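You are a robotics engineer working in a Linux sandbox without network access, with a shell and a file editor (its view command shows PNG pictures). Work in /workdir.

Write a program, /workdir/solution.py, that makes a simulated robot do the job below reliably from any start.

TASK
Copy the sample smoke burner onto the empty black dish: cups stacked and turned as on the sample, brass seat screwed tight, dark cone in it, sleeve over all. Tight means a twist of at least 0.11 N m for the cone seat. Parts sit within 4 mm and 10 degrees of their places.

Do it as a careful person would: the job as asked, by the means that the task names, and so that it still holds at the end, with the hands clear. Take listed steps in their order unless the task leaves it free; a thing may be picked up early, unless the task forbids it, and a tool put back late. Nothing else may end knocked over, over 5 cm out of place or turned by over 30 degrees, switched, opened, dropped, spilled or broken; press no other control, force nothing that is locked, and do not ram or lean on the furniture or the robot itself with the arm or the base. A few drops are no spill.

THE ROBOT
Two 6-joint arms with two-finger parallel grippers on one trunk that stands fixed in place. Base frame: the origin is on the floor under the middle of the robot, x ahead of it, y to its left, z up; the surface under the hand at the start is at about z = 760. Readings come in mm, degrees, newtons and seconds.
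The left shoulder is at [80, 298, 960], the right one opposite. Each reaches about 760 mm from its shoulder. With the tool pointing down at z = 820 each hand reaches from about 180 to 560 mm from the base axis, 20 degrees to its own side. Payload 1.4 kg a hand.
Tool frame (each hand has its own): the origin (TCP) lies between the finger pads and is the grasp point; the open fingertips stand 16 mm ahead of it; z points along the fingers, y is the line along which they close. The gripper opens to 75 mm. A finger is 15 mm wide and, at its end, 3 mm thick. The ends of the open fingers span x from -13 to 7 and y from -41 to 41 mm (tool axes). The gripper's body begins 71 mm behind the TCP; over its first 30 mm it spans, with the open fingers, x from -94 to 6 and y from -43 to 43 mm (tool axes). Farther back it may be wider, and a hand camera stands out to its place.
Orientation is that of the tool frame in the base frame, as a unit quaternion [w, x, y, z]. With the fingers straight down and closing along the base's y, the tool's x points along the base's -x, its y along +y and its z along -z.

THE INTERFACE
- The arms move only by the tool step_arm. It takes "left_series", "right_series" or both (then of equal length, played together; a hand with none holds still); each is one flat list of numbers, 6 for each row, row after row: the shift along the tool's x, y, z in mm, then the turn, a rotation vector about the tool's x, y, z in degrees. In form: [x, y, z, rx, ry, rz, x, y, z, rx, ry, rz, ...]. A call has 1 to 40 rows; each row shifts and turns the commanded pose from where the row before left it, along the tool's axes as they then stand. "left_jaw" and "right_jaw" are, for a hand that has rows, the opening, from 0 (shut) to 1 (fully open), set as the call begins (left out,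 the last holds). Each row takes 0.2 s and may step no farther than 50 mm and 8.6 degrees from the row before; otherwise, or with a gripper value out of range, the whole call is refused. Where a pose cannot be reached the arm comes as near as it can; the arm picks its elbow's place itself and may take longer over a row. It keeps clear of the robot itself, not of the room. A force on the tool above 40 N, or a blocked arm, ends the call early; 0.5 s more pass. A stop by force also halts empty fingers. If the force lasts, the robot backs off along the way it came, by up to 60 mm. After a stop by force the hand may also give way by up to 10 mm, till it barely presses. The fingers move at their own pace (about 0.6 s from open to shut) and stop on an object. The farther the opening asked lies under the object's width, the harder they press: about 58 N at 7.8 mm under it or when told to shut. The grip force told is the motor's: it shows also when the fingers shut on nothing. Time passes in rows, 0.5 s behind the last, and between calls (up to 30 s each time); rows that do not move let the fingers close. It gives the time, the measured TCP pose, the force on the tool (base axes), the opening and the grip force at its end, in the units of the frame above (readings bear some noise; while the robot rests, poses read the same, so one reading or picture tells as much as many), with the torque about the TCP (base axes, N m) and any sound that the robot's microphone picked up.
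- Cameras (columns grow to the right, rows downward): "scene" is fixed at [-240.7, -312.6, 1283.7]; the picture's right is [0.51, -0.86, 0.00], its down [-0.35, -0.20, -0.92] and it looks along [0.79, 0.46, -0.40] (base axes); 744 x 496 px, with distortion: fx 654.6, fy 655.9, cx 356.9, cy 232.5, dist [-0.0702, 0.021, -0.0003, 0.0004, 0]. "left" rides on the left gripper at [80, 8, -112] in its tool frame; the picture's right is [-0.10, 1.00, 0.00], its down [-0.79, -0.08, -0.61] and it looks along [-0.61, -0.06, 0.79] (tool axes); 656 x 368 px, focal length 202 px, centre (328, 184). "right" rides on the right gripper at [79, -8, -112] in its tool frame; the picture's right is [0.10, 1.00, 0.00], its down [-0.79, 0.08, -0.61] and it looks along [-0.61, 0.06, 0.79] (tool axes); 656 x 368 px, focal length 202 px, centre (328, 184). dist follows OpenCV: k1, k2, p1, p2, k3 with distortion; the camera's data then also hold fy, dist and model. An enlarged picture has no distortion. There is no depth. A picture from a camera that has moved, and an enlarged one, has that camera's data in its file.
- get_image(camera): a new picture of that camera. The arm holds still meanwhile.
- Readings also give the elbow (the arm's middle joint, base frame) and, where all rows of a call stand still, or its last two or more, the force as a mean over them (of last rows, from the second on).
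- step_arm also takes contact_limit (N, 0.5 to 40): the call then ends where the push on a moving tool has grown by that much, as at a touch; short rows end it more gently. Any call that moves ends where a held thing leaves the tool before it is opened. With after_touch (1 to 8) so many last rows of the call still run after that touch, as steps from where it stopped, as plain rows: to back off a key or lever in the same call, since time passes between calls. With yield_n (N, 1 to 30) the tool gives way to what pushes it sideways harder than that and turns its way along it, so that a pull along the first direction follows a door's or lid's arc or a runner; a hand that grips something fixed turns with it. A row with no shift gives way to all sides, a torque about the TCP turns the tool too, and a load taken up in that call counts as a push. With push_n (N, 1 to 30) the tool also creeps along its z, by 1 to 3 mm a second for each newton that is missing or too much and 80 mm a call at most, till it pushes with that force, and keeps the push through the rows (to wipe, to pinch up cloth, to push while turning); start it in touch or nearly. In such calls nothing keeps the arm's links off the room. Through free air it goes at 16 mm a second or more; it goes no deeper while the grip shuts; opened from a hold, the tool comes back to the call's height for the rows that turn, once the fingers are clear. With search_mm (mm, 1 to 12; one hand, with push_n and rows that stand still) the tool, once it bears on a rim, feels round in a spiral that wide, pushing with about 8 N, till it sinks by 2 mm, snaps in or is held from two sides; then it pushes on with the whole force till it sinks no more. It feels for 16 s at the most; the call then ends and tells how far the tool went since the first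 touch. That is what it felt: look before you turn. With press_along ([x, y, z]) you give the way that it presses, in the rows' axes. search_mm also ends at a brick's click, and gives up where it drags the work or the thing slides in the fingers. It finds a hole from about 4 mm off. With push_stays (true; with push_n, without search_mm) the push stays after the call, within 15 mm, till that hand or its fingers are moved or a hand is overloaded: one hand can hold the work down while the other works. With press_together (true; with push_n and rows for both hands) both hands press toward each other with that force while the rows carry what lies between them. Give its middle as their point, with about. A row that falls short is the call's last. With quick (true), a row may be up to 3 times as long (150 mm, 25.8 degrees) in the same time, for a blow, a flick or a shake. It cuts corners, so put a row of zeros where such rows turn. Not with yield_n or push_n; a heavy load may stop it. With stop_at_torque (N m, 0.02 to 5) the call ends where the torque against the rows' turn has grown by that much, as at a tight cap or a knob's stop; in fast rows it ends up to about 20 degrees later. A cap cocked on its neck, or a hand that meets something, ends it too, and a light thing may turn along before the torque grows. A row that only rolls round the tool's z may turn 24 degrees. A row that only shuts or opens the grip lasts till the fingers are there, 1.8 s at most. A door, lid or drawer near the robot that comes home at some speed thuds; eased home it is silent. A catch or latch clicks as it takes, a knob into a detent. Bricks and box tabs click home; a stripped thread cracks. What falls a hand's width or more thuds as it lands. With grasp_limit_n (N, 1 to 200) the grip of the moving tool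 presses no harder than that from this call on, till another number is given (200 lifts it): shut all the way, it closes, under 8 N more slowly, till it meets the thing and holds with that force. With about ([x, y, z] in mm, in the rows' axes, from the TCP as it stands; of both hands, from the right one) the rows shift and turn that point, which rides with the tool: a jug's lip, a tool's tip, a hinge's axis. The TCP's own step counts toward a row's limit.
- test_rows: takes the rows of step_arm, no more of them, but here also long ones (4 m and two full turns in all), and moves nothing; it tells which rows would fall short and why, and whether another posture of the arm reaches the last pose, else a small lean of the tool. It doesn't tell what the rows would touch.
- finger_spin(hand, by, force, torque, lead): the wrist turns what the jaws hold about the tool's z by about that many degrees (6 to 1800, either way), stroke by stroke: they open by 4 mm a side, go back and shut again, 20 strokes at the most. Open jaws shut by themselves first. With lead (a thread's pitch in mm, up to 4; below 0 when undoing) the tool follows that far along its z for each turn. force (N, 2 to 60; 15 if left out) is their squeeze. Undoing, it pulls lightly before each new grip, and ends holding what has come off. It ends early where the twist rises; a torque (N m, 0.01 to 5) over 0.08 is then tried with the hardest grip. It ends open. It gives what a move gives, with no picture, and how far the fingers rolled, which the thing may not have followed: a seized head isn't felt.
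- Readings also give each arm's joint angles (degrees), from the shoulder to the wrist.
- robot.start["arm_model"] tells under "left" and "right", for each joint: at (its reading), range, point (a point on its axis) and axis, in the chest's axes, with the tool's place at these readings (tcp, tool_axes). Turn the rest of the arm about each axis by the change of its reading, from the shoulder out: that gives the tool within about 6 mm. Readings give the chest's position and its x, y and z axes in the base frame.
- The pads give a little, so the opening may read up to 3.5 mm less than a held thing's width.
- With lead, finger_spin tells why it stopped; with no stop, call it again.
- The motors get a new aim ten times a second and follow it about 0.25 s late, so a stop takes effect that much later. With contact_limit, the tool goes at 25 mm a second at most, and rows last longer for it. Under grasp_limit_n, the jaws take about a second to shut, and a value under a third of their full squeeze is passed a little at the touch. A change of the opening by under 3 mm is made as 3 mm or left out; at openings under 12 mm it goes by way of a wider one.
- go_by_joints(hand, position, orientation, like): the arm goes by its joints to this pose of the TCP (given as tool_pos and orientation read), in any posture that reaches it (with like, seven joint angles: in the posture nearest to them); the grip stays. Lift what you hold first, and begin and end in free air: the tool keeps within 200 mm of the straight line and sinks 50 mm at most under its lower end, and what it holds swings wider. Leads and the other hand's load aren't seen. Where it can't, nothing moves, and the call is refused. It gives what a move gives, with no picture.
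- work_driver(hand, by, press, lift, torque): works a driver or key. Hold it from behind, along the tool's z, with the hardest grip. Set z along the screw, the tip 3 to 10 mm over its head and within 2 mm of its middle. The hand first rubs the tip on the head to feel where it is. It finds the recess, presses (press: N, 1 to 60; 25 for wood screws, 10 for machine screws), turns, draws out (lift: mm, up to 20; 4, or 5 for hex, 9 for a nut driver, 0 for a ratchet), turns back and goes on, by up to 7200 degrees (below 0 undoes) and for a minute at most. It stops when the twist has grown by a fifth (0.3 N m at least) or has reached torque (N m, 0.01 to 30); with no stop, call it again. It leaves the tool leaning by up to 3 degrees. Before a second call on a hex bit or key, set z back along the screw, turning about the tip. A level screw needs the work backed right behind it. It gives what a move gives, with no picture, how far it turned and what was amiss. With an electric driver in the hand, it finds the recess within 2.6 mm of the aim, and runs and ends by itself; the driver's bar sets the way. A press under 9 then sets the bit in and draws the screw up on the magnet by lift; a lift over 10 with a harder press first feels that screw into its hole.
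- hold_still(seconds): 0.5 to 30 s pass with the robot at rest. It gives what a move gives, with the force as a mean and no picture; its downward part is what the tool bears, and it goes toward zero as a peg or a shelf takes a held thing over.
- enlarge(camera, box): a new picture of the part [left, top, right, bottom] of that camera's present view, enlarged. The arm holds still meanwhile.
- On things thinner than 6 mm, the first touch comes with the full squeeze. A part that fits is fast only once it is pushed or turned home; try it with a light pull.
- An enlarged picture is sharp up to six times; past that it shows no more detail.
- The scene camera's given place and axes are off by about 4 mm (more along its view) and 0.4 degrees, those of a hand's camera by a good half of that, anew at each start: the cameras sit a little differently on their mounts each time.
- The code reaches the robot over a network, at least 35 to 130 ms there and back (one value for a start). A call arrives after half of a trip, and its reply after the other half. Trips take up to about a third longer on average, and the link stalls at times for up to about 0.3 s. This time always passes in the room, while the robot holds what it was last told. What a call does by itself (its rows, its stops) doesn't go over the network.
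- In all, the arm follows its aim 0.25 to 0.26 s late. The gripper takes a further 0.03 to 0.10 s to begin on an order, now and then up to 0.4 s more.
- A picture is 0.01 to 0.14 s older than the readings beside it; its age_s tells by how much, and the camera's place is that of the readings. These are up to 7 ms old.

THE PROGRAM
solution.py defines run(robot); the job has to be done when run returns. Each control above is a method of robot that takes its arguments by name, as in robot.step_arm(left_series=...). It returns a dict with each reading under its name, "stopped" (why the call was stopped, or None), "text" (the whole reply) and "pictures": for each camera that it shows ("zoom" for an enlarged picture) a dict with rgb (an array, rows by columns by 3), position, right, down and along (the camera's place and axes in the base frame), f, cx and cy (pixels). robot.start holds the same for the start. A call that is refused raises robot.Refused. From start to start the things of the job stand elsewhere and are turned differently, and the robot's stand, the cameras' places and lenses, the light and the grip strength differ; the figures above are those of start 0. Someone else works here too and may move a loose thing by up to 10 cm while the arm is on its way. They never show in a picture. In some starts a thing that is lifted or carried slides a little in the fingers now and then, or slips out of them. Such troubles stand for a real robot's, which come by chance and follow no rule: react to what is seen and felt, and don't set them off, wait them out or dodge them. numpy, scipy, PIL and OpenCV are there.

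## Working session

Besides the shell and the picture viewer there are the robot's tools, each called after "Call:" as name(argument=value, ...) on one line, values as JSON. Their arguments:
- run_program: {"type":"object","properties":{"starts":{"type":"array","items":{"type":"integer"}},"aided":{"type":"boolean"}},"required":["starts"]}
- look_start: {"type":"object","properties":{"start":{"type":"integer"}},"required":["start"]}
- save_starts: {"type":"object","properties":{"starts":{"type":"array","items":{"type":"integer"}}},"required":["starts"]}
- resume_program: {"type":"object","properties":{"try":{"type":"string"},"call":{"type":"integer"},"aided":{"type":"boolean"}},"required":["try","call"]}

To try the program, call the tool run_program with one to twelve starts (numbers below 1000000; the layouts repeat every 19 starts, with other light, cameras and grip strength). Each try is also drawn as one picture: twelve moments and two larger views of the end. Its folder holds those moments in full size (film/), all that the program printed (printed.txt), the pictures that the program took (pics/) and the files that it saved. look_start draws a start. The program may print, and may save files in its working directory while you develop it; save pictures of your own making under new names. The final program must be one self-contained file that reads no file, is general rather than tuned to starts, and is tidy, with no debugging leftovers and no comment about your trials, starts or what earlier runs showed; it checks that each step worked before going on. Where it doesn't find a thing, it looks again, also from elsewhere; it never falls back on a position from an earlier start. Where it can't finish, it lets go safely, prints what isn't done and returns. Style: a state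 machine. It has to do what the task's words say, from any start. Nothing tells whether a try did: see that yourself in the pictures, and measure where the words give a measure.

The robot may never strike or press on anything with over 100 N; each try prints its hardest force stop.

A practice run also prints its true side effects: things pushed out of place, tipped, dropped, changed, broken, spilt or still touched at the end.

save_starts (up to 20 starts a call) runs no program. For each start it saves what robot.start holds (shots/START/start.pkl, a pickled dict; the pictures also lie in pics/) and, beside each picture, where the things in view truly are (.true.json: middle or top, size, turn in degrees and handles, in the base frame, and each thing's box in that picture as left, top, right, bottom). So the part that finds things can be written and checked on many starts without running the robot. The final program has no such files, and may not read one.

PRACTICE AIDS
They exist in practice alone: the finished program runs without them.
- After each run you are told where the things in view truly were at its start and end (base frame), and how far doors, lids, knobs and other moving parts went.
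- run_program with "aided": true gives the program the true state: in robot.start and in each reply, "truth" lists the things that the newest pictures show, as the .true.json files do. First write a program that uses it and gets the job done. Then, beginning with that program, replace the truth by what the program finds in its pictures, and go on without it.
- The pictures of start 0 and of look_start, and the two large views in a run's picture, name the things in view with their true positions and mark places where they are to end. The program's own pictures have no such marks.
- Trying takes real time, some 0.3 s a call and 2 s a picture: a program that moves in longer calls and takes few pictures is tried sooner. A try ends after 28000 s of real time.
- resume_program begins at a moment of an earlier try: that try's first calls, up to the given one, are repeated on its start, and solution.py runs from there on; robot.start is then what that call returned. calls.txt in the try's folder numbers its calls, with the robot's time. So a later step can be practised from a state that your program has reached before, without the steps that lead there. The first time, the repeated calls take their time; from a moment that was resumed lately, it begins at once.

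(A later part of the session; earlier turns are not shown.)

```bash
cd /workdir && wc -l p*.py devhook.py && cat p6_job.py
```

```text
   145 p1_geom.py
   301 p2_vision.py
   107 p2b_search.py
   362 p3_arm.py
   340 p4_bench.py
   146 p5_plan.py
   569 p6_job.py
    16 pc.py
    75 devhook.py
  2061 total
# ---------------------------------------------------------------------------------------------------
# The job: a state machine in which each state returns the next one
# ---------------------------------------------------------------------------------------------------

MOST_SETBACKS = 24
PITCH = 0.85         # of the seat's thread
THREAD_START = 95.0  # the height at which the seat rests on the stud before it is turned
FREE_TURN = 1550.0   # so far the seat surely turns before it meets the cups
MOST_TURN = 4500.0
TIGHT = 0.16         # N m beyond the joints' friction; the job asks for 0.11
PRESS = 9.0          # N on the seat, so that the dish does not turn along


class Job:
    def __init__(self, robot):
        self.robot = robot
        self.bench = Bench(robot)
        self.planner = Planner(self.bench)
        self.design = None     # the sample's cups from the bottom up, each with the heading of its leaf
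        self.unchecked = None  # the part that was put on last and the arm that did it, until it is seen to sit well
        self.unsure = False    # whether the held part has to be set down, as it is not seen how it is held
        self.misplaced = None  # where that part was seen instead, and the grip to take it with
        self.goal = None       # the held part's target, turned to suit the hand
        self.stroke = None
        self.turned, self.idle_twists, self.press, self.tight = 0.0, [], PRESS, False
        self.setbacks = 0

    def run(self):
        state = self.begin
        while state is not None:
            try:
                state = state()
            except (Setback, self.robot.Refused, np.linalg.LinAlgError) as setback:
                print(f"{state.__name__}: {setback}")
                self.setbacks += 1
                state = self.recover if self.setbacks <= MOST_SETBACKS else self.give_up

    # What comes next

    @property
    def holder(self):
        return next((arm for arm in self.bench.arms if arm.load), None)

    def parts_left(self):
        cups = [name for name, _ in self.design] if self.design else list(LEAVES)
        return [name for name in (*cups, "seat", "cone", "sleeve") if name not in self.bench.built]

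    def target(self, name):
        """Where the part belongs, in the dish's frame."""
        if name not in LEAVES:
            return shift(z={"seat": STACK_TOP, "cone": STACK_TOP + SEAT_FLOOR, "sleeve": DISH_FLOOR}[name])
        names, headings = zip(*self.design)
        level, lowest = names.index(name), self.bench.built.get(names[0])
        turn = headings[0] - heading(self.bench.place("dish")) if lowest is None else heading(lowest)
        return shift(z=BOSS_TOP + level * HUB_HEIGHT) @ spin(Z, 90 * round(turn / 90) + headings[level] - headings[0])

    def take_stock(self):
        if self.unsure and self.holder and "dish" in self.bench.standing:
            return self.set_aside
        if self.bench.missing():
            return self.search
        if self.design is None:
            return self.read_sample
        if self.bench.home is None:
            return self.read_dish
        if self.holder:
            return self.deliver
        if self.unchecked:
            return self.check_part
        if "seat" in self.bench.built and not self.tight:
            return self.screw
        return self.fetch if self.parts_left() else self.finish

    # Finding the things

    def begin(self):
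        for arm in self.bench.arms:
            x, y, z = arm.pose[:3, 3]
            if z < LOOKOUT_HEIGHT - 10:
                arm.rise(LOOKOUT_HEIGHT - 40 - z, 20)
                arm.follow(arm.straight(tool_pose([min(x, 300), y, LOOKOUT_HEIGHT], 0, 10)))
            arm.open(FULL_GAP)
        return self.survey

    def survey(self):
        """Finds the things, and from the sight of them learns the errors of the arms' joints."""
        bench = self.bench
        for arm in bench.arms:
            for _ in bench.lookouts(arm):
                if arm.mount is arm.told_mount:
                    arm.find_mount()
                known = [name for name in THINGS if name in bench.standing and name not in DETAIL]
                if bench.calibration.count(arm) == 0:
                    bench.search(arm, ["dish"])
                    known = known[1:]
                if bench.calibration.count(arm):
                    for name in known:
                        bench.sight(arm, name, slack=8.0)
                    bench.search(arm, bench.missing())
        return self.take_stock

    def search(self):
        """Looks for what is missing: where it last was, then all over the table, then where the fixed camera hints."""
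        bench = self.bench
        for name in [name for name in bench.missing() if name in bench.lost]:
            point = np.r_[bench.lost[name][:2, 3], TABLE + solids(name)[-1][3] / 2]
            for turn in (0, 40, -40):
                if name in bench.missing():
                    arm = bench.go_look(point, 380 if name in BULKY else 330, turn, 5)
                    if not bench.sight(arm, name, bench.lost[name], 10.0):
                        bench.search(arm, [name])
        for arm in bench.arms:
            for _ in bench.lookouts(arm) if bench.missing() else ():
                for tile in arm.tiles():
                    if bench.missing():
                        bench.search(arm, bench.missing(), tile)
                if not bench.missing():
                    break
        if bench.missing():
            for arm in bench.arms:
                bench.park(arm)
            for name, point in bench.scene_hints(bench.missing()):
                if name in bench.missing():
                    bench.search(bench.go_look(point, 330), [name])
        if bench.missing():
            self.setbacks += 8
            raise Setback("cannot find the " + ", the ".join(bench.missing()))
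        return self.take_stock

    def read_sample(self):
        """Reads, from several sides, at which level each of the sample's leaves sits and where it points."""
        bench, names = self.bench, list(LEAVES)
        x, y = bench.place("dish")[:2, 3]
        bench.back_row = [(x + BACK_ROW + 1000, y - 40, 1000, BACK_ROW_TOP)]
        levels = range(len(names))
        matches = np.zeros((len(levels), len(names), len(ALL_ROUND)))
        for views, (turn, tilt) in enumerate([(-40, 20), (0, 30), (30, 20), (65, 10), (0, 5), (-70, 10)], 1):
            arm = bench.go_look(bench.place("sample")[:3, 3] + [0, 0, 70], 290, turn, tilt)
            bench.confirm(arm, "sample", 6.0)
            sample = shift(*bench.place("sample")[:3, 3])
            picture = arm.view(carry(sample, np.concatenate([ring(50, z, 12)[:, 0] for z in (BOSS_TOP, STACK_TOP)])))
            seen = inv(arm.camera) @ sample
            column = [(seen, HUB_RADIUS + 1, 0, STACK_TOP), (seen, SEAT_RADIUS + 1, STACK_TOP, SLEEVE_HEIGHT)]
            matches += [[leaf_matches(picture, name, seen @ shift(z=BOSS_TOP + level * HUB_HEIGHT), ALL_ROUND, column)
                         for name in names] for level in levels]
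            (second, _), (best, order) = sorted((matches[levels, order].max(-1).sum() / views, order)
                                                for order in itertools.permutations(levels))[-2:]
            headings, leads = np.transpose([peak_direction(ALL_ROUND, row / views) for row in matches[levels, order]])
            square = np.degrees(np.angle(np.exp(4j * np.radians(headings)).sum())) / 4
            clear = min(best - second, 2 * leads.min()) * np.sqrt(views) > 0.5
            if views > 2 and clear and np.abs(wrap(headings - square, 90)).max() < 20:
                self.design = [(names[index], square + 90 * round((leaf - square) / 90))
                               for index, leaf in zip(order, headings)]
                bench.put(arm, "sample", sample @ spin(Z, square))
                return self.take_stock
        self.setbacks += 4
        raise Setback("cannot make out the sample's cups")

    def read_dish(self):
        """Reads how the dish is turned: from its square post, or from the leaves once it bears cups."""
        bench, headings = self.bench, []
        for turn in (0, 35, -35, 15, -15):
            arm = bench.go_look(bench.place("dish")[:3, 3] + [0, 0, 55], 230, turn, 25)
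            bench.confirm(arm, "dish", 6.0, post=not bench.built)
            if bench.built and not bench.read_leaves(arm):
                continue
            dish = bench.place("dish")
            if any(abs(wrap(heading(dish) - earlier)) < 4 for earlier in headings):
                bench.home = dish
                return self.take_stock
            headings.append(heading(dish))
        raise Setback("cannot make out how the dish is turned")

    # Taking a part and bringing it over

    def fetch(self):
        bench, name = self.bench, self.parts_left()[0]
        handling, planned = HANDLING[name], bench.place(name)
        arm, hold = self.planner.choose_grip(name, self.target(name))
        if arm is None:
            return self.look_closer
        bench.park(bench.other(arm))
        bench.travel(arm, shift(z=handling.hover + 30) @ planned @ hold, opening=handling.opening + 6)
        bench.confirm(arm, name)
        moved = to_step(inv(planned) @ bench.place(name))
        if norm(moved[:2]) > 10 or abs(moved[5]) > 15:
            return self.fetch
        arm.reach(shift(z=handling.hover) @ bench.place(name) @ hold, 1.5, 10, opening=handling.opening)
        if name != "sleeve":
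            bench.confirm(arm, name, 3.0)
        self.grasp(arm, name, bench.place(name), hold)
        arm.rise(25)
        self.mind_load(arm)
        return self.deliver

    def look_closer(self):
        """The next part stands too tight for the usual margins, so it and its neighbours are measured anew."""
        bench, name = self.bench, self.parts_left()[0]
        arm = bench.go_look(bench.place(name)[:3, 3], 300, 0, 0)
        for other in [other for other in ("dish", "sleeve") if other in bench.standing] + [name]:
            bench.sight(arm, other)
        self.planner.least_room = 1.0
        if self.planner.choose_grip(name, self.target(name))[0] is None:
            self.setbacks += 8
            raise Setback(f"no hand can get at the {name}")
        return self.fetch

    def grasp(self, arm, name, place, hold):
        handling = HANDLING[name]
        arm.reach(place @ hold, 1.5 if name == "sleeve" else 0.9, 5)
        arm.shut(handling.force)
        if abs(arm.gap - handling.width) > 3.5:
            self.let_go(arm, handling.opening)
            raise Setback(f"the fingers missed the {name}")
        self.bench.lose(name, place)
        arm.take(name, place)
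        arm.press(-SLEEVE_WEIGHT * (name == "sleeve"))

    @staticmethod
    def holds(arm):
        return arm.gap > 0.4 * HANDLING[arm.load].width

    def mind_load(self, arm):
        """Makes sure that the part is still held, and measures how. The sleeve is too near for the hand's camera."""
        if not self.holds(arm):
            raise Setback(f"the {arm.load} is no longer in the fingers")
        if arm.load != "sleeve" and not self.bench.check_load(arm) and not self.unsure:
            self.unsure = True
            raise Setback(f"cannot see how the {arm.load} is held")

    def deliver(self):
        name = self.holder.load
        self.goal = self.planner.choose_turn(self.holder, self.target(name))
        if self.goal is None:
            return self.set_aside
        return {"seat": self.start_seat, "cone": self.set_cone, "sleeve": self.lower_sleeve}.get(name, self.stack_cup)

    def set_aside(self):
        """Sets the held part down where, and turned so that, a new grip can bring it to its place."""
        bench, arm = self.bench, self.holder
        name = arm.load
        spot = self.planner.choose_spot(arm, self.target(name))
        bench.park(bench.other(arm))
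        bench.travel(arm, shift(z=25) @ spot @ inv(arm.held))
        self.mind_load(arm)
        arm.reach(shift(z=8) @ spot @ inv(arm.held), 1.5, 5)
        arm.press(0.0)
        arm.lower(TABLE - 1)
        bench.put(arm, name, shift(*arm.load_pose[:2, 3], TABLE) @ spin(Z, heading(arm.load_pose)))
        self.let_go(arm, HANDLING[name].opening, HANDLING[name].hover + 30)
        return self.take_stock

    def let_go(self, arm, opening, height=30.0):
        arm.open(opening)
        arm.load, self.unsure = None, False
        arm.rise(height)

    def above(self, arm, height):
        """The tool's pose with the held part over its place, at a height above the dish's foot."""
        return self.bench.place("dish") @ shift(z=height - self.goal[2, 3]) @ self.goal @ inv(arm.held)

    def miss(self, arm, height):
        """The step by which the held part is off that pose."""
        return to_step(inv(self.above(arm, height) @ arm.held) @ arm.load_pose)

    def hover(self, arm, locate):
        """Brings the held part just over its place, judging both in the same pictures."""
        bench, entry = self.bench, HANDLING[arm.load].entry
        bench.travel(arm, self.above(arm, entry + 12))
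        for attempt in range(8):
            self.mind_load(arm)
            locate()
            if bench.home is None:
                raise Setback("the dish has been moved")
            miss = self.miss(arm, entry)
            if max(norm(miss[:2]) / 1.1, miss[2] / 4, norm(miss[3:5]), abs(miss[5]) / 1.5) < 1 + 0.15 * attempt:
                return
            arm.reach(self.above(arm, entry), 0.8, 4)
        raise Setback(f"the {arm.load} does not come to rest over its place")

    def lower_on_post(self, arm, height):
        """Brings the held cup or seat over the post and down it. Returns how far it stays above the height."""
        bench = self.bench
        bench.park(bench.other(arm))
        self.hover(arm, lambda: bench.confirm(arm, "dish", post=True))
        return arm.lower(bench.place("dish")[2, 3] + height)

    def post_watch(self, arm, height, distance):
        """Brings the free hand's camera to where it sees, from the side, the held part go to its place."""
        bench, watcher = self.bench, self.bench.other(arm)
        point = bench.place("dish")[:3, 3] + [0, 0, height]
        bench.park(watcher)
        descent = [self.above(arm, z) for z in np.linspace(HANDLING[arm.load].entry + 12, self.goal[2, 3], 3)]
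        way = np.concatenate([[arm.pose], bench.route(arm, descent[0])[::4], descent])
        side = wrap(heading(descent[0] @ FINGERS_DOWN) + 90 - watcher.azimuth(point), 180)
        pose = bench.viewpoint(watcher, point, distance, np.clip(side, -30, 30), 25, way)
        if pose is not None:
            bench.travel(watcher, pose, opening=FULL_GAP)
        return pose is not None

    def check_part(self):
        """Looks at the part that was put on last. If it sits badly it is taken again; if it is gone, searched for."""
        bench, (name, arm) = self.bench, self.unchecked
        found = bench.inspect(bench.other(arm) if name == "sleeve" else arm, name)
        for turn in (0, 40, -40):
            if found is None:
                eye = bench.go_look(bench.place(name)[:3, 3] + [0, 0, 40], 380 if name == "sleeve" else 230, turn, 20)
                bench.confirm(eye, "dish", 6.0)
                found = bench.inspect(eye, name)
        self.unchecked = None
        if found is None:
            bench.lose(name, bench.place(name))
            raise Setback(f"the {name} is not on the dish")
        off = to_step(inv(bench.place(name)) @ found)
        sits = norm(off[:2]) < 3.2 and abs(off[2]) < 3 and norm(off[3:5]) < 8 and abs(off[5]) < 30
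        if sits or name == "seat":
            return self.take_stock
        self.unchecked, self.misplaced = (name, arm), (found, spin(Z, -off[5]) @ inv(arm.held))
        return self.retake

    def retake(self):
        """Takes the part that sits badly off the dish again, with the grip that put it there."""
        (name, arm), (place, hold) = self.unchecked, self.misplaced
        self.bench.travel(arm, shift(z=HANDLING[name].hover + 15) @ place @ hold, opening=HANDLING[name].opening)
        self.grasp(arm, name, place, hold)
        self.unchecked = None
        raise Setback(f"the {name} did not sit well")

    def leave(self, arm, opening, height):
        """Lets go of the part in its place."""
        self.bench.built[arm.load], self.unchecked = self.goal, (arm.load, arm)
        self.let_go(arm, opening, height)
        return self.check_part

    # The cups

    def stack_cup(self):
        arm, height = self.holder, self.goal[2, 3]
        if self.lower_on_post(arm, height) > 4:
            self.bench.home = None
            raise Setback(f"the {arm.load} does not slide down the post")
        return self.leave(arm, HANDLING[arm.load].opening - 4, POST_TOP - height - 2)

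    # The seat

    def start_seat(self):
        """Sets the seat on the stud and gives it a first stroke."""
        bench, arm = self.bench, self.holder
        self.lower_on_post(arm, THREAD_START)
        self.mind_load(arm)
        height = (arm.load_pose - bench.place("dish"))[2, 3]
        if height > THREAD_START + 2.5:
            raise Setback("the seat does not go onto the stud")
        turn = self.planner.room_to_turn(arm)
        bench.built["seat"], arm.load = shift(z=height), None
        self.turned, self.stroke, self.tight = turn, None, False
        arm.follow(arm.circle(arm.load_aim, -turn, 0, 6), still=1)
        arm.open(HANDLING["seat"].opening)
        return self.screw

    def grasp_seat(self, arm, yaw, tilt, force):
        """Takes hold of the seat on the post; if the open fingers are still around it, they swing round it."""
        bench, handling = self.bench, HANDLING["seat"]

        def hold(yaws=yaw, tilts=tilt):
            return shift(*bench.place("seat")[:3, 3]) @ grip(handling.height, yaws, tilts)

        def locate():
            if not bench.locate_seat(arm):
                self.unchecked = ("seat", arm)
                raise Setback("the seat is not seen on the post")

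        bench.park(bench.other(arm))
        if norm((arm.pose @ shift(z=PAD) - hold() @ shift(z=PAD))[:3, 3]) < 12:
            forward_yaw = arm.azimuth(hold()[:3, 3])
            now = heading(arm.pose @ FINGERS_DOWN)
            turn = wrap(yaw - forward_yaw) - wrap(now - forward_yaw)
            lean_now = 180 - lean(arm.pose)
            shares = eased(int((abs(turn) + abs(tilt - lean_now)) / 5.2) + 2)
            arm.follow(hold(now + turn * shares, lean_now + (tilt - lean_now) * shares), still=1)
        else:
            bench.travel(arm, shift(z=35) @ hold(), opening=handling.opening)
            locate()
            arm.reach(hold(), 2.0, 6)
        locate()
        arm.settle(hold(), 1.0, 3)
        arm.shut(force)
        if abs(arm.gap - handling.width) > 3:
            self.let_go(arm, handling.opening)
            raise Setback("the fingers missed the seat")
        arm.held = arm.centred(bench.place("seat"))

    def screw(self):
        """One stroke. Near the end of the thread the hand presses the dish down and feels for the twist to rise."""
        bench = self.bench
        self.stroke = self.stroke or self.planner.choose_stroke()
        arm, tilt, yaw, turn = self.stroke
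        if self.turned > MOST_TURN:
            self.setbacks = MOST_SETBACKS
            raise Setback("the seat does not get tight")
        self.grasp_seat(arm, yaw, tilt, 58 if self.turned > FREE_TURN else 20)
        if self.turned <= FREE_TURN and bench.home is not None and bench.read_leaves(arm):
            if wrap(heading(bench.home) - heading(bench.place("dish"))) > 20:
                self.turned = FREE_TURN + 1
                arm.shut(58)
        near_end, start = self.turned > FREE_TURN, heading(arm.pose @ FINGERS_DOWN)
        arm.press(self.press if near_end else 1.0)
        if near_end:
            stop = arm.play(arm.readings_for(arm.circle(arm.load_aim, -turn, 0, 5)), still=2, stop_at_torque=0.12)
        else:
            stop = arm.play(arm.readings_for(arm.circle(arm.load_aim, -turn)), still=2)
        turned = wrap(start - heading(arm.pose @ FINGERS_DOWN))
        self.turned += turned
        bench.built["seat"] = shift(z=max(STACK_TOP, bench.built["seat"][2, 3] - PITCH * turned / 360))
        if stop and near_end:
            return self.tighten
        if not stop:
            self.idle_twists.append(arm.twist)
        self.release_seat(arm)
        return self.screw

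    @staticmethod
    def release_seat(arm):
        """Lets go while still bearing down a little, so that the hand does not lift the dish."""
        arm.press(min(arm.push, 2.0))
        arm.open(HANDLING["seat"].opening)
        arm.press(0.0)

    def tighten(self):
        """Twists on by small steps until the twist, less the joints' friction, stays above what is asked."""
        arm = self.stroke[0]
        idle, twists = np.median(self.idle_twists or [0.08]), []
        arm.press(self.press)
        for _ in range(12):
            arm.follow(arm.circle(arm.load_aim, -1.5), still=3)
            twists.append(arm.twist - idle)
            tight = len(twists) > 2 and min(twists[-2:]) > TIGHT
            if tight:
                break
        slack = wrap(heading(arm.pose @ FINGERS_DOWN) - heading(arm.true_pose(arm.aim) @ FINGERS_DOWN))
        arm.follow(arm.circle(arm.load_aim, slack), still=1)
        self.release_seat(arm)
        print("twist on the seat (N m):", *(f"{twist:.2f}" for twist in twists))
        if not tight:
            self.press = min(self.press + 2 * (max(twists) > TIGHT / 2), 2 * PRESS)
            self.turned += 90
            return self.screw
        arm.rise(30)
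        return self.check_seat

    def check_seat(self):
        bench, arm = self.bench, self.stroke[0]
        bench.confirm(arm, "dish")
        if not bench.locate_seat(arm) or bench.built["seat"][2, 3] > STACK_TOP + 2:
            raise Setback("the seat is not seen down on the cups")
        bench.built["seat"], self.tight = self.target("seat"), True
        bench.read_leaves(arm)
        return self.take_stock

    # The cone

    def set_cone(self):
        bench, arm = self.bench, self.holder

        def locate():
            bench.confirm(arm, "dish")
            found = bench.cross_bearings(arm, arm.load_pose, 2.0)
            if found is None:
                raise Setback("the cone is not seen over the seat")
            arm.held = inv(arm.pose) @ shift(*(found - arm.load_pose)[:3, 3]) @ arm.load_pose

        self.post_watch(arm, STACK_TOP + SEAT_HEIGHT, 230)
        self.hover(arm, locate)
        arm.reach(self.above(arm, STACK_TOP + SEAT_HEIGHT + 1), 1.2, 2)
        arm.lower((bench.place("dish") @ self.goal)[2, 3] + 1)
        locate()
        miss = self.miss(arm, self.goal[2, 3])
        if miss[2] > 2.5 or norm(miss[:2]) > 3:
            raise Setback("the cone does not go into the seat")
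        return self.leave(arm, HANDLING["cone"].opening, 30)

    # The sleeve

    def watch_sleeve(self, arm):
        """Measures, with the other hand's camera, how the sleeve hangs in the fingers."""
        watcher = self.bench.other(arm)
        self.mind_load(arm)
        for doubt in (1, 3):
            fit, _ = self.bench.measure(watcher, "sleeve", arm.load_pose, np.array([4, 4, 4, 2, 2, 0.1]) * doubt)
            if fit is not None:
                arm.held = inv(arm.pose) @ watcher.camera @ fit.pose
                return
        self.unsure = True
        raise Setback("cannot see how the sleeve is held")

    def lower_sleeve(self):
        """Lowers the sleeve in stages, centring it more finely the nearer it comes to the lowest leaf and the rim."""
        bench, arm = self.bench, self.holder
        entry = HANDLING["sleeve"].entry
        if not self.post_watch(arm, 100, 340):
            self.unsure = True
            raise Setback("the free hand cannot get a view of the dish")
        bench.travel(arm, self.above(arm, entry + 12))
        bench.confirm(bench.other(arm), "dish", 6.0)
        if bench.home is None:
            raise Setback("the dish has been moved")
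        self.watch_sleeve(arm)
        for height, room in ((entry + 6, 4), (STACK_TOP, 3), (58, 2), (35, 1.2), (23, 1.4), (13, 1.2)):
            for attempt in range(7):
                arm.reach(self.above(arm, height), room, 8)
                self.watch_sleeve(arm)
                miss = self.miss(arm, height)
                if miss[2] > 6 and attempt > 0:
                    raise Setback("the sleeve does not go down")
                if max(norm(miss[:2]), norm(miss[3:5])) < room * (1 + 0.25 * attempt) and miss[2] < 6:
                    break
        arm.press(0.0)
        if arm.lower((bench.place("dish") @ self.goal)[2, 3]) > 4:
            raise Setback("the sleeve does not go down")
        return self.leave(arm, HANDLING["sleeve"].opening - 6, 50)

    # Setbacks and endings

    def recover(self):
        """After a setback: finds out what the hands still hold, and draws a held part straight up off the dish."""
        bench, self.stroke = self.bench, None
        for arm in bench.arms:
            arm.play([], still=2)
            name = arm.load
            at_dish = name and "dish" in bench.standing and norm((arm.load_pose - bench.place("dish"))[:2, 3]) < 25
            if name and not self.holds(arm):
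                arm.load, self.unsure = None, False
                bench.lose(name, arm.load_pose)
                if at_dish and self.goal is not None:
                    bench.built[name] = shift(z=THREAD_START) if name == "seat" else self.goal
                    self.unchecked = (name, arm)
            if arm.load is None and arm.opening == 0:
                arm.press(min(arm.push, 2.0))
                arm.open(min(arm.gap + 14, FULL_GAP))
            arm.press(-SLEEVE_WEIGHT * (arm.load == "sleeve"))
            if arm.load and at_dish:
                arm.rise(max(TABLE + HANDLING[name].entry + 8 - arm.load_aim[2], 1), 5)
        return self.take_stock

    def finish(self):
        for arm in self.bench.arms:
            self.bench.park(arm)
        print("the burner is built")

    def give_up(self):
        """Sets a held part down, gets the hands clear and tells what is not done."""
        bench, failures = self.bench, (Setback, self.robot.Refused)
        with suppress(*failures):
            self.recover()
            if self.holder and "dish" in bench.standing:
                self.set_aside()
        for arm in bench.arms:
            with suppress(*failures):
                if arm.load:
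                    arm.lower(TABLE)
                    self.let_go(arm, HANDLING[arm.load].opening, 60)
                bench.park(arm)
        left = [f"the {name} is not in its place" for name in THINGS
                if name in self.parts_left() or (self.unchecked and name == self.unchecked[0])]
        print("not done: " + "; ".join(left + ["the seat is not tight"] * (not self.tight) or ["the hands are not parked"]))


def run(robot):
    Job(robot).run()
```

```bash
cd /workdir && cat p4_bench.py
```

```text
# ---------------------------------------------------------------------------------------------------
# The bench: where the things are, how to see them, and how to get about between them
# ---------------------------------------------------------------------------------------------------

BULKY = ("dish", "sample", "sleeve")
THINGS = (*BULKY, *LEAVES, "seat", "cone")
SEARCH_AREA = ((170, -470), (650, 430))
ROBOT_BODY = [(175 - 1e5, 0, 1e5, 862), (0, 0, 35, 1500), (60, 300, 55, 1000), (60, -300, 55, 1000)]
BACK_ROW, BACK_ROW_TOP = 78.0, 835.0  # whatever stands this far behind the dish's middle is kept clear of
LOOKOUTS = [(280, 90, -10, 10), (330, 50, 30, 18), (310, 240, -45, 12), (280, 290, 5, 2)]  # x, y, yaw, tilt
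LOOKOUT_HEIGHT = 990.0
DETAIL = {"seat": 3.0, "cone": 4.0}  # pixels per mm; finer pictures show only the knurl and the grain
ALL_ROUND = np.arange(0.0, 360.0, 5.0)


def hull_points(name, pose, margin):
    rings = [ring(radius + margin, z, 12, x) for x, radius, z0, z1 in solids(name) for z in (z0, z1 + margin)]
    return carry(pose, np.concatenate(rings)[:, 0])


def cylinders(name, pose, margin):
    return [(pose @ shift(x), radius + margin, z0, z1) for x, radius, z0, z1 in solids(name)]


class NoWay(Setback):
    """No way to a pose keeps clear of the things and of the other arm."""


@dataclass
class Sighting:
    """A thing's pose in a hand's camera; its place gets better as the arm's errors become known."""
    arm: Arm
    reading: np.ndarray
    pose: np.ndarray

    def place(self):
        return self.arm.true_pose(self.reading) @ self.arm.mount @ self.pose


class Bench:
    def __init__(self, robot):
        self.robot = robot
        self.arms = [Arm(robot, hand) for hand in HANDS]
        self.calibration = Calibration(self.arms)
        self.standing = {}  # sightings of the things that stand on the table
        self.built = {}     # poses, in the dish's frame, of the parts that are on it
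        self.lost = {}      # where things that are missing were last
        self.shifts = Counter()
        self.back_row = []
        self.home = None    # the dish's pose when its heading was read, unless it has been moved since

    def other(self, arm):
        return self.arms[1 - self.arms.index(arm)]

    def place(self, name):
        if name in self.built:
            return self.place("dish") @ self.built[name]
        return upright(self.standing[name].place())

    def places(self):
        return {name: self.place(name) for name in (*self.standing, *(self.built if "dish" in self.standing else ()))}

    def missing(self):
        known = {*self.standing, *self.built, *(arm.load for arm in self.arms)}
        return [name for name in THINGS if name not in known]

    def lose(self, name, pose):
        self.standing.pop(name, None)
        self.built.pop(name, None)
        self.lost[name] = pose
        self.note_moved(name)

    def note_moved(self, name):
        self.shifts[name] += 1
        if name == "dish":
            self.home = None

    def obstacles(self, but=()):
        things = [(*pose[:2, 3], radius, pose[2, 3] + top) for name, place in self.places().items() if name not in but
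                  for pose, radius, _, top in cylinders(name, place, 0)]
        if "sample" in self.standing:
            plinth = np.concatenate([np.c_[CORNERS * (PLINTH_HALF - inset), 4 * [0]] for inset in (10, 30)])
            things += [(x, y, radius, z) for (x, y, z), radius in zip(carry(self.place("sample"), plinth), 4 * [13] + 4 * [31])]
        unseen = [(*pose[:2, 3], 160, TABLE + 175) for name, pose in self.lost.items()
                  if name in BULKY and name in self.missing()]
        return things + unseen + self.back_row + ROBOT_BODY

    # Seeing

    def blockers(self, arm, name):
        """What may hide the thing from the hand's camera, in that camera's frame."""
        back, blockers = inv(arm.camera), []
        for other, place in self.places().items():
            if other == "dish" and name in LEAVES:
                blockers.append((back @ place, 6.0, 0, POST_TOP))
            elif other not in (name, *BULKY):
                blockers += cylinders(other, back @ place, 0.5)
        for holder in self.arms:
            if holder.load not in (None, name, "sleeve"):
                blockers += cylinders(holder.load, back @ holder.load_pose, 1.5)
        return blockers

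    def measure(self, arm, name, guess, spread, turns=(0,), rolls=(0,), post=False):
        """Fits the thing's outline near the guess. Returns the fit and its picture, or twice None."""
        if arm.sees(hull_points(name, guess, 0)).mean() < 0.3:
            return None, None
        near = [other for other in [self.other(arm)] if norm((other.pose - guess)[:3, 3]) < 230]
        pictures = [arm.view(hull_points(name, guess, 2.5 * spread[0]), near)]
        if post:
            pictures.append(arm.view(carry(guess, [[0, 0, POST_TOP - 50], [0, 0, POST_TOP + 30]])))
        seen = inv(arm.camera) @ guess
        if name in DETAIL:
            pictures = [pictures[0].shrunk(DETAIL[name] * seen[2, 3] / pictures[0].focal)]
        guesses = [spin(Z, roll) @ seen @ spin(Z, turn) for roll in rolls for turn in turns]
        if name == "sleeve":
            guesses += [seen @ shift(*1.3 * spread[0] * corner) for corner in CORNERS]
        fit = fit_outline(pictures, OUTLINES[name], guesses, spread, self.blockers(arm, name))
        coloured = name in BULKY or colour_match(pictures[0], name, fit.pose)[0] > (0.05 if fit.support > 0.8 else 0.25)
        return (fit, pictures[0]) if coloured and fit.support > 0.58 else (None, None)

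    def sight(self, arm, name, guess=None, slack=4.0, post=False):
        """Looks for a thing standing on the table, at a guessed place or else where it last was."""
        fresh, count = guess is not None, self.calibration.count(arm)
        before = self.place(name) if name in self.standing else self.lost.get(name, guess)
        guess = shift(*(guess if fresh else before)[:2, 3], foot_height(name)) @ spin(Z, heading(before))
        doubt = 4.0 if count == 0 else 1.8 if count < 4 else 0.8
        slack, square = max(slack, 3.5 * doubt), (post and self.home is None) or (fresh and name in LEAVES)
        spread = [slack, slack, (1.5 if name in DETAIL else 4) * doubt, doubt, doubt, 15 if square else 2]
        fit, picture = self.measure(arm, name, guess, spread, (0, 30, -30) if square else (0,),
                                    (0,) if count else (0, -4, 4), post)
        if fit is None:
            return False
        found = arm.camera @ fit.pose
        if abs(found[2, 3] - guess[2, 3]) > 9 * doubt or lean(found) > 4 + 2 * doubt:
            return False
        turn = wrap(heading(guess) - heading(found))
        if name in LEAVES:
            direction, lead = peak_direction(ALL_ROUND, leaf_matches(picture, name, fit.pose, ALL_ROUND))
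            if lead > 0.3 and abs(wrap(direction, 90)) < 25:
                turn = direction
            elif fresh:
                return False
        fit.pose = fit.pose @ spin(Z, 90 * round(turn / 90))
        if doubt < 1 and norm((found - before)[:2, 3]) > 10:
            self.note_moved(name)
        self.standing[name] = Sighting(arm, arm.reading, fit.pose)
        if fit.support > 0.7 and name not in ("sample", *DETAIL):
            self.calibration.add(arm, fit, f"{name} {self.shifts[name]}", TABLE)
        return True

    def put(self, arm, name, pose):
        """Notes that a thing has been moved to the pose."""
        self.standing[name] = Sighting(arm, arm.reading, inv(arm.camera) @ pose)
        self.shifts[name] += 1

    def confirm(self, arm, name, slack=4.0, post=False):
        """Sights a thing anew. If it is no longer there, it has to be searched for."""
        if not (self.sight(arm, name, slack=slack, post=post) or self.sight(arm, name, slack=12.0, post=post)):
            self.lose(name, self.place(name))
            raise Setback(f"the {name} is not where it was")

    def locate_seat(self, arm):
        """Takes the place of the dish, and the seat's height, from the sight of the seat on the post."""
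        spread = [4, 4, 1.5, 0.8, 0.8, 0.1]
        fit, _ = self.measure(arm, "seat", self.place("seat"), spread)
        if fit is None:
            self.confirm(arm, "dish", 8.0)
            fit, _ = self.measure(arm, "seat", self.place("seat"), spread)
        if fit is not None:
            found, dish = arm.camera @ fit.pose, self.place("dish")
            dish[:2, 3] = found[:2, 3]
            self.put(arm, "dish", dish)
            self.built["seat"] = shift(z=found[2, 3] - dish[2, 3])
        return fit is not None

    def read_leaves(self, arm):
        """Takes the dish's heading from the leaves of the cups on it. Tells whether they were clear to see."""
        dish, cups = self.place("dish"), [name for name in self.built if name in LEAVES]
        picture = arm.view(carry(dish, np.concatenate([ring(52, z, 12)[:, 0] for z in (BOSS_TOP, STACK_TOP)])))
        seen = inv(arm.camera) @ dish
        column = [(seen, HUB_RADIUS + 1, 0, BOSS_TOP + len(cups) * HUB_HEIGHT)]
        matches = [leaf_matches(picture, name, seen @ self.built[name], ALL_ROUND, column) for name in cups]
        turn, lead = peak_direction(ALL_ROUND, np.mean(matches, 0))
        if lead > 0.25:
            self.standing["dish"].pose = self.standing["dish"].pose @ spin(Z, turn)
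        return lead > 0.25

    def inspect(self, arm, name):
        """The pose of a part on the dish, or None if it or the dish is not seen."""
        if not self.sight(arm, "dish"):
            return None
        if name == "cone":
            return self.cross_bearings(arm, self.place(name), 6.0)
        fit, picture = self.measure(arm, name, self.place(name), [3, 3, 3, 3, 3, 3])
        if fit is None:
            return None
        turn, lead = 0, 0
        if name in LEAVES:
            turn, lead = peak_direction(ALL_ROUND, leaf_matches(picture, name, fit.pose, ALL_ROUND))
        return arm.camera @ fit.pose @ spin(Z, 90 * round(turn / 90) * (lead > 0.4))

    def cross_bearings(self, arm, guess, doubt):
        """The cone's pose over the seat. One camera tells its distance badly, so the other helps if it sees both."""
        seat, rim, waist = self.place("seat"), [[0, 0, SEAT_HEIGHT]], [[0, 0, 4]]
        weights, offsets, found = [], [], None
        for eye in (arm, self.other(arm)):
            if norm((eye.camera - seat)[:3, 3]) > 380:
                continue
            base, _ = self.measure(eye, "seat", seat, [4, 4, 2, 0.8, 0.8, 0.1])
            error = np.zeros(3) if base is None else (eye.camera @ base.pose - seat)[:3, 3]
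            cone, _ = self.measure(eye, "cone", shift(*error) @ guess, [2.5, 2.5, 2.5, doubt, doubt, 0.1])
            if base is not None and cone is not None:
                cone, base = eye.camera @ cone.pose, eye.camera @ base.pose
                along = (cone - eye.camera)[:3, 3] / norm((cone - eye.camera)[:3, 3])
                across = np.cross(along, [0, 0, 1]) / norm(along[:2])
                rows = np.array([across / 0.3, np.cross(along, across) / (0.4 if eye is arm else 1.2), along / 3])
                weights.append(rows)
                offsets.append(rows @ (carry(cone, waist) - carry(base, rim))[0])
                found = cone if found is None else found
        if found is None:
            return None
        offset = np.linalg.lstsq(np.concatenate(weights), np.concatenate(offsets), rcond=None)[0]
        return shift(*(carry(seat, rim) + offset - carry(found, waist))[0]) @ found

    def candidates(self, picture, camera, name):
        """Poses at which a picture may show the thing, without those that other things take up or hide."""
        places, poses = self.places(), []
        for score, x, y in scan(picture, camera, name, SEARCH_AREA):
            pose = shift(x, y, foot_height(name))
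            room = solids(name)[0][1]
            taken = any(norm(place[:2, 3] - [x, y]) < 0.9 * (room + solids(other)[0][1])
                        for other, place in places.items() if other != name)
            behind = "sample" in places and name != "sample" and concealed(
                carry(inv(camera) @ pose, [[0, 0, 15]]), [(inv(camera) @ places["sample"], 45, 0, 140)])[0]
            if score > 0.1 and not taken and not behind:
                poses.append(pose)
        return poses

    def search(self, arm, names, points=None):
        """Searches the hand's present view, or the part of it around the points."""
        picture, reading = arm.view(points), arm.reading
        for name in names:
            for pose in self.candidates(picture, arm.true_pose(reading) @ arm.mount, name)[:3]:
                if self.sight(arm, name, pose):
                    break

    def check_load(self, arm):
        """Measures how the held thing sits in the fingers."""
        fit, _ = self.measure(arm, arm.load, arm.pose @ arm.held, [3, 3, 3, 4, 4, 4])
        if fit is None:
            fit, _ = self.measure(arm, arm.load, arm.pose @ arm.held, [7, 7, 7, 12, 12, 8])
        if fit is not None:
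            arm.held = arm.mount @ fit.pose
        return fit is not None

    # Getting about

    def route(self, arm, goal):
        """A way up, across and down to the goal that is as low as the things on the table allow."""
        start, obstacles, other = arm.true_pose(arm.aim), self.obstacles(), self.other(arm)
        other = other.spheres(other.pose, load=other.cargo)

        def raised(pose):
            poses = [shift(z=height) @ pose for height in (0, 25, 55, 90, 130, 170, 210)]
            return poses[:1] + list(itertools.takewhile(lambda higher: arm.margin(higher) > 2, poses[1:]))

        def room(way):
            return min(arm.clearance(way, obstacles, load=arm.cargo).min(), arm.distance(way[::2], other).min() - 15)

        middle = np.radians(arm.azimuth((start + goal)[:3, 3] / 2))
        vias = [tool_pose([*arm.base[:2] + out * np.array([np.cos(middle), np.sin(middle)]), 1000],
                          np.degrees(middle), 12) for out in (330, 250)]
        ends = sorted(itertools.product(raised(start), raised(goal)), key=lambda pair: pair[0][2, 3] + pair[1][2, 3])
        best = (-np.inf, None)
        for via, (a, b) in itertools.product([[], vias[:1], vias[1:]], ends):
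            across = np.concatenate([arm.sweep(to, start=at) for at, to in zip([a, *via], [*via, b])])
            if arm.margin(across).min() < min(1, arm.margin(start)):
                continue
            clear = room(across)
            if clear > best[0]:
                best = (clear, np.concatenate([arm.straight(a, start=start), across, arm.straight(goal, start=b)]))
            if clear > 18:
                break
        if best[0] < 4:
            raise NoWay(f"the {arm.hand} arm has no clear way")
        return best[1]

    def travel(self, arm, goal, **options):
        step = to_step(inv(arm.true_pose(arm.aim)) @ goal)
        if norm(step[:3]) > 12 or norm(step[3:]) > 4:
            arm.follow(self.route(arm, goal), still=1, **options)
        elif options:
            arm.drive([], still=3, **options)

    def park(self, arm):
        """Takes the hand out of the way, unless it carries the sleeve."""
        if arm.load != "sleeve":
            self.travel(arm, tool_pose([270, 380 * arm.side, 1000], 10 * arm.side, 10))

    def lookouts(self, arm):
        """Goes to one place after another from which the hand's camera overlooks the table."""
        self.park(self.other(arm))
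        for x, y, yaw, tilt in LOOKOUTS:
            pose = tool_pose([x, y * arm.side, LOOKOUT_HEIGHT], yaw * arm.side, tilt)
            if arm.margin(pose) > 1 and arm.load != "sleeve":
                with suppress(NoWay):
                    self.travel(arm, pose)
                    yield pose

    def viewpoint(self, arm, point, distance, turn=0.0, tilt=15.0, others_way=None):
        """A pose from which the camera sees the point clear of the fingers, as near as may be to the one asked."""
        turns, tilts, far = (a.ravel() for a in np.meshgrid(range(-75, 76, 15), range(0, 41, 10), [1, 1.2, 1.45]))
        poses = tool_pose(np.zeros(3), arm.azimuth(point) + turns, tilts)
        ahead = distance * far[:, None] * np.array([0, -0.24, 0.97])
        poses[:, :3, 3] = point - carry(poses @ arm.mount, ahead[:, None])[:, 0]
        cost = np.abs(turns - turn) + 1.5 * np.abs(tilts - tilt) + 100 * far
        usable = (arm.margin(poses) > 4) & (arm.clearance(poses, self.obstacles(), load=arm.cargo) > 25)
        other = self.other(arm)
        avoid = other.spheres(other.pose if others_way is None else others_way, load=other.cargo)
        return next((poses[index] for index in cost.argsort() if usable[index] and poses[index, 1, 3] * arm.side > -200
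                     and arm.distance(poses[index], avoid) > 40), None)

    def go_look(self, point, distance, turn=0.0, tilt=15.0):
        """Brings a hand's camera to a view of the point, and returns that arm."""
        for arm in sorted(self.arms, key=lambda arm: norm((arm.base - point)[:2])):
            if arm.load != "sleeve":
                self.park(self.other(arm))
                pose = self.viewpoint(arm, point, distance, turn, tilt)
                if pose is not None:
                    self.travel(arm, pose)
                    return arm
        raise Setback("no hand can get a view of the place")

    def scene_hints(self, names):
        """Points at which the fixed camera seems to show the things."""
        shot = self.robot.get_image(camera="scene")["pictures"]["scene"]
        picture, camera = Picture.of(shot), camera_pose(shot)
        return [(name, pose[:3, 3]) for name in names for pose in self.candidates(picture, camera, name)[:2]]
```

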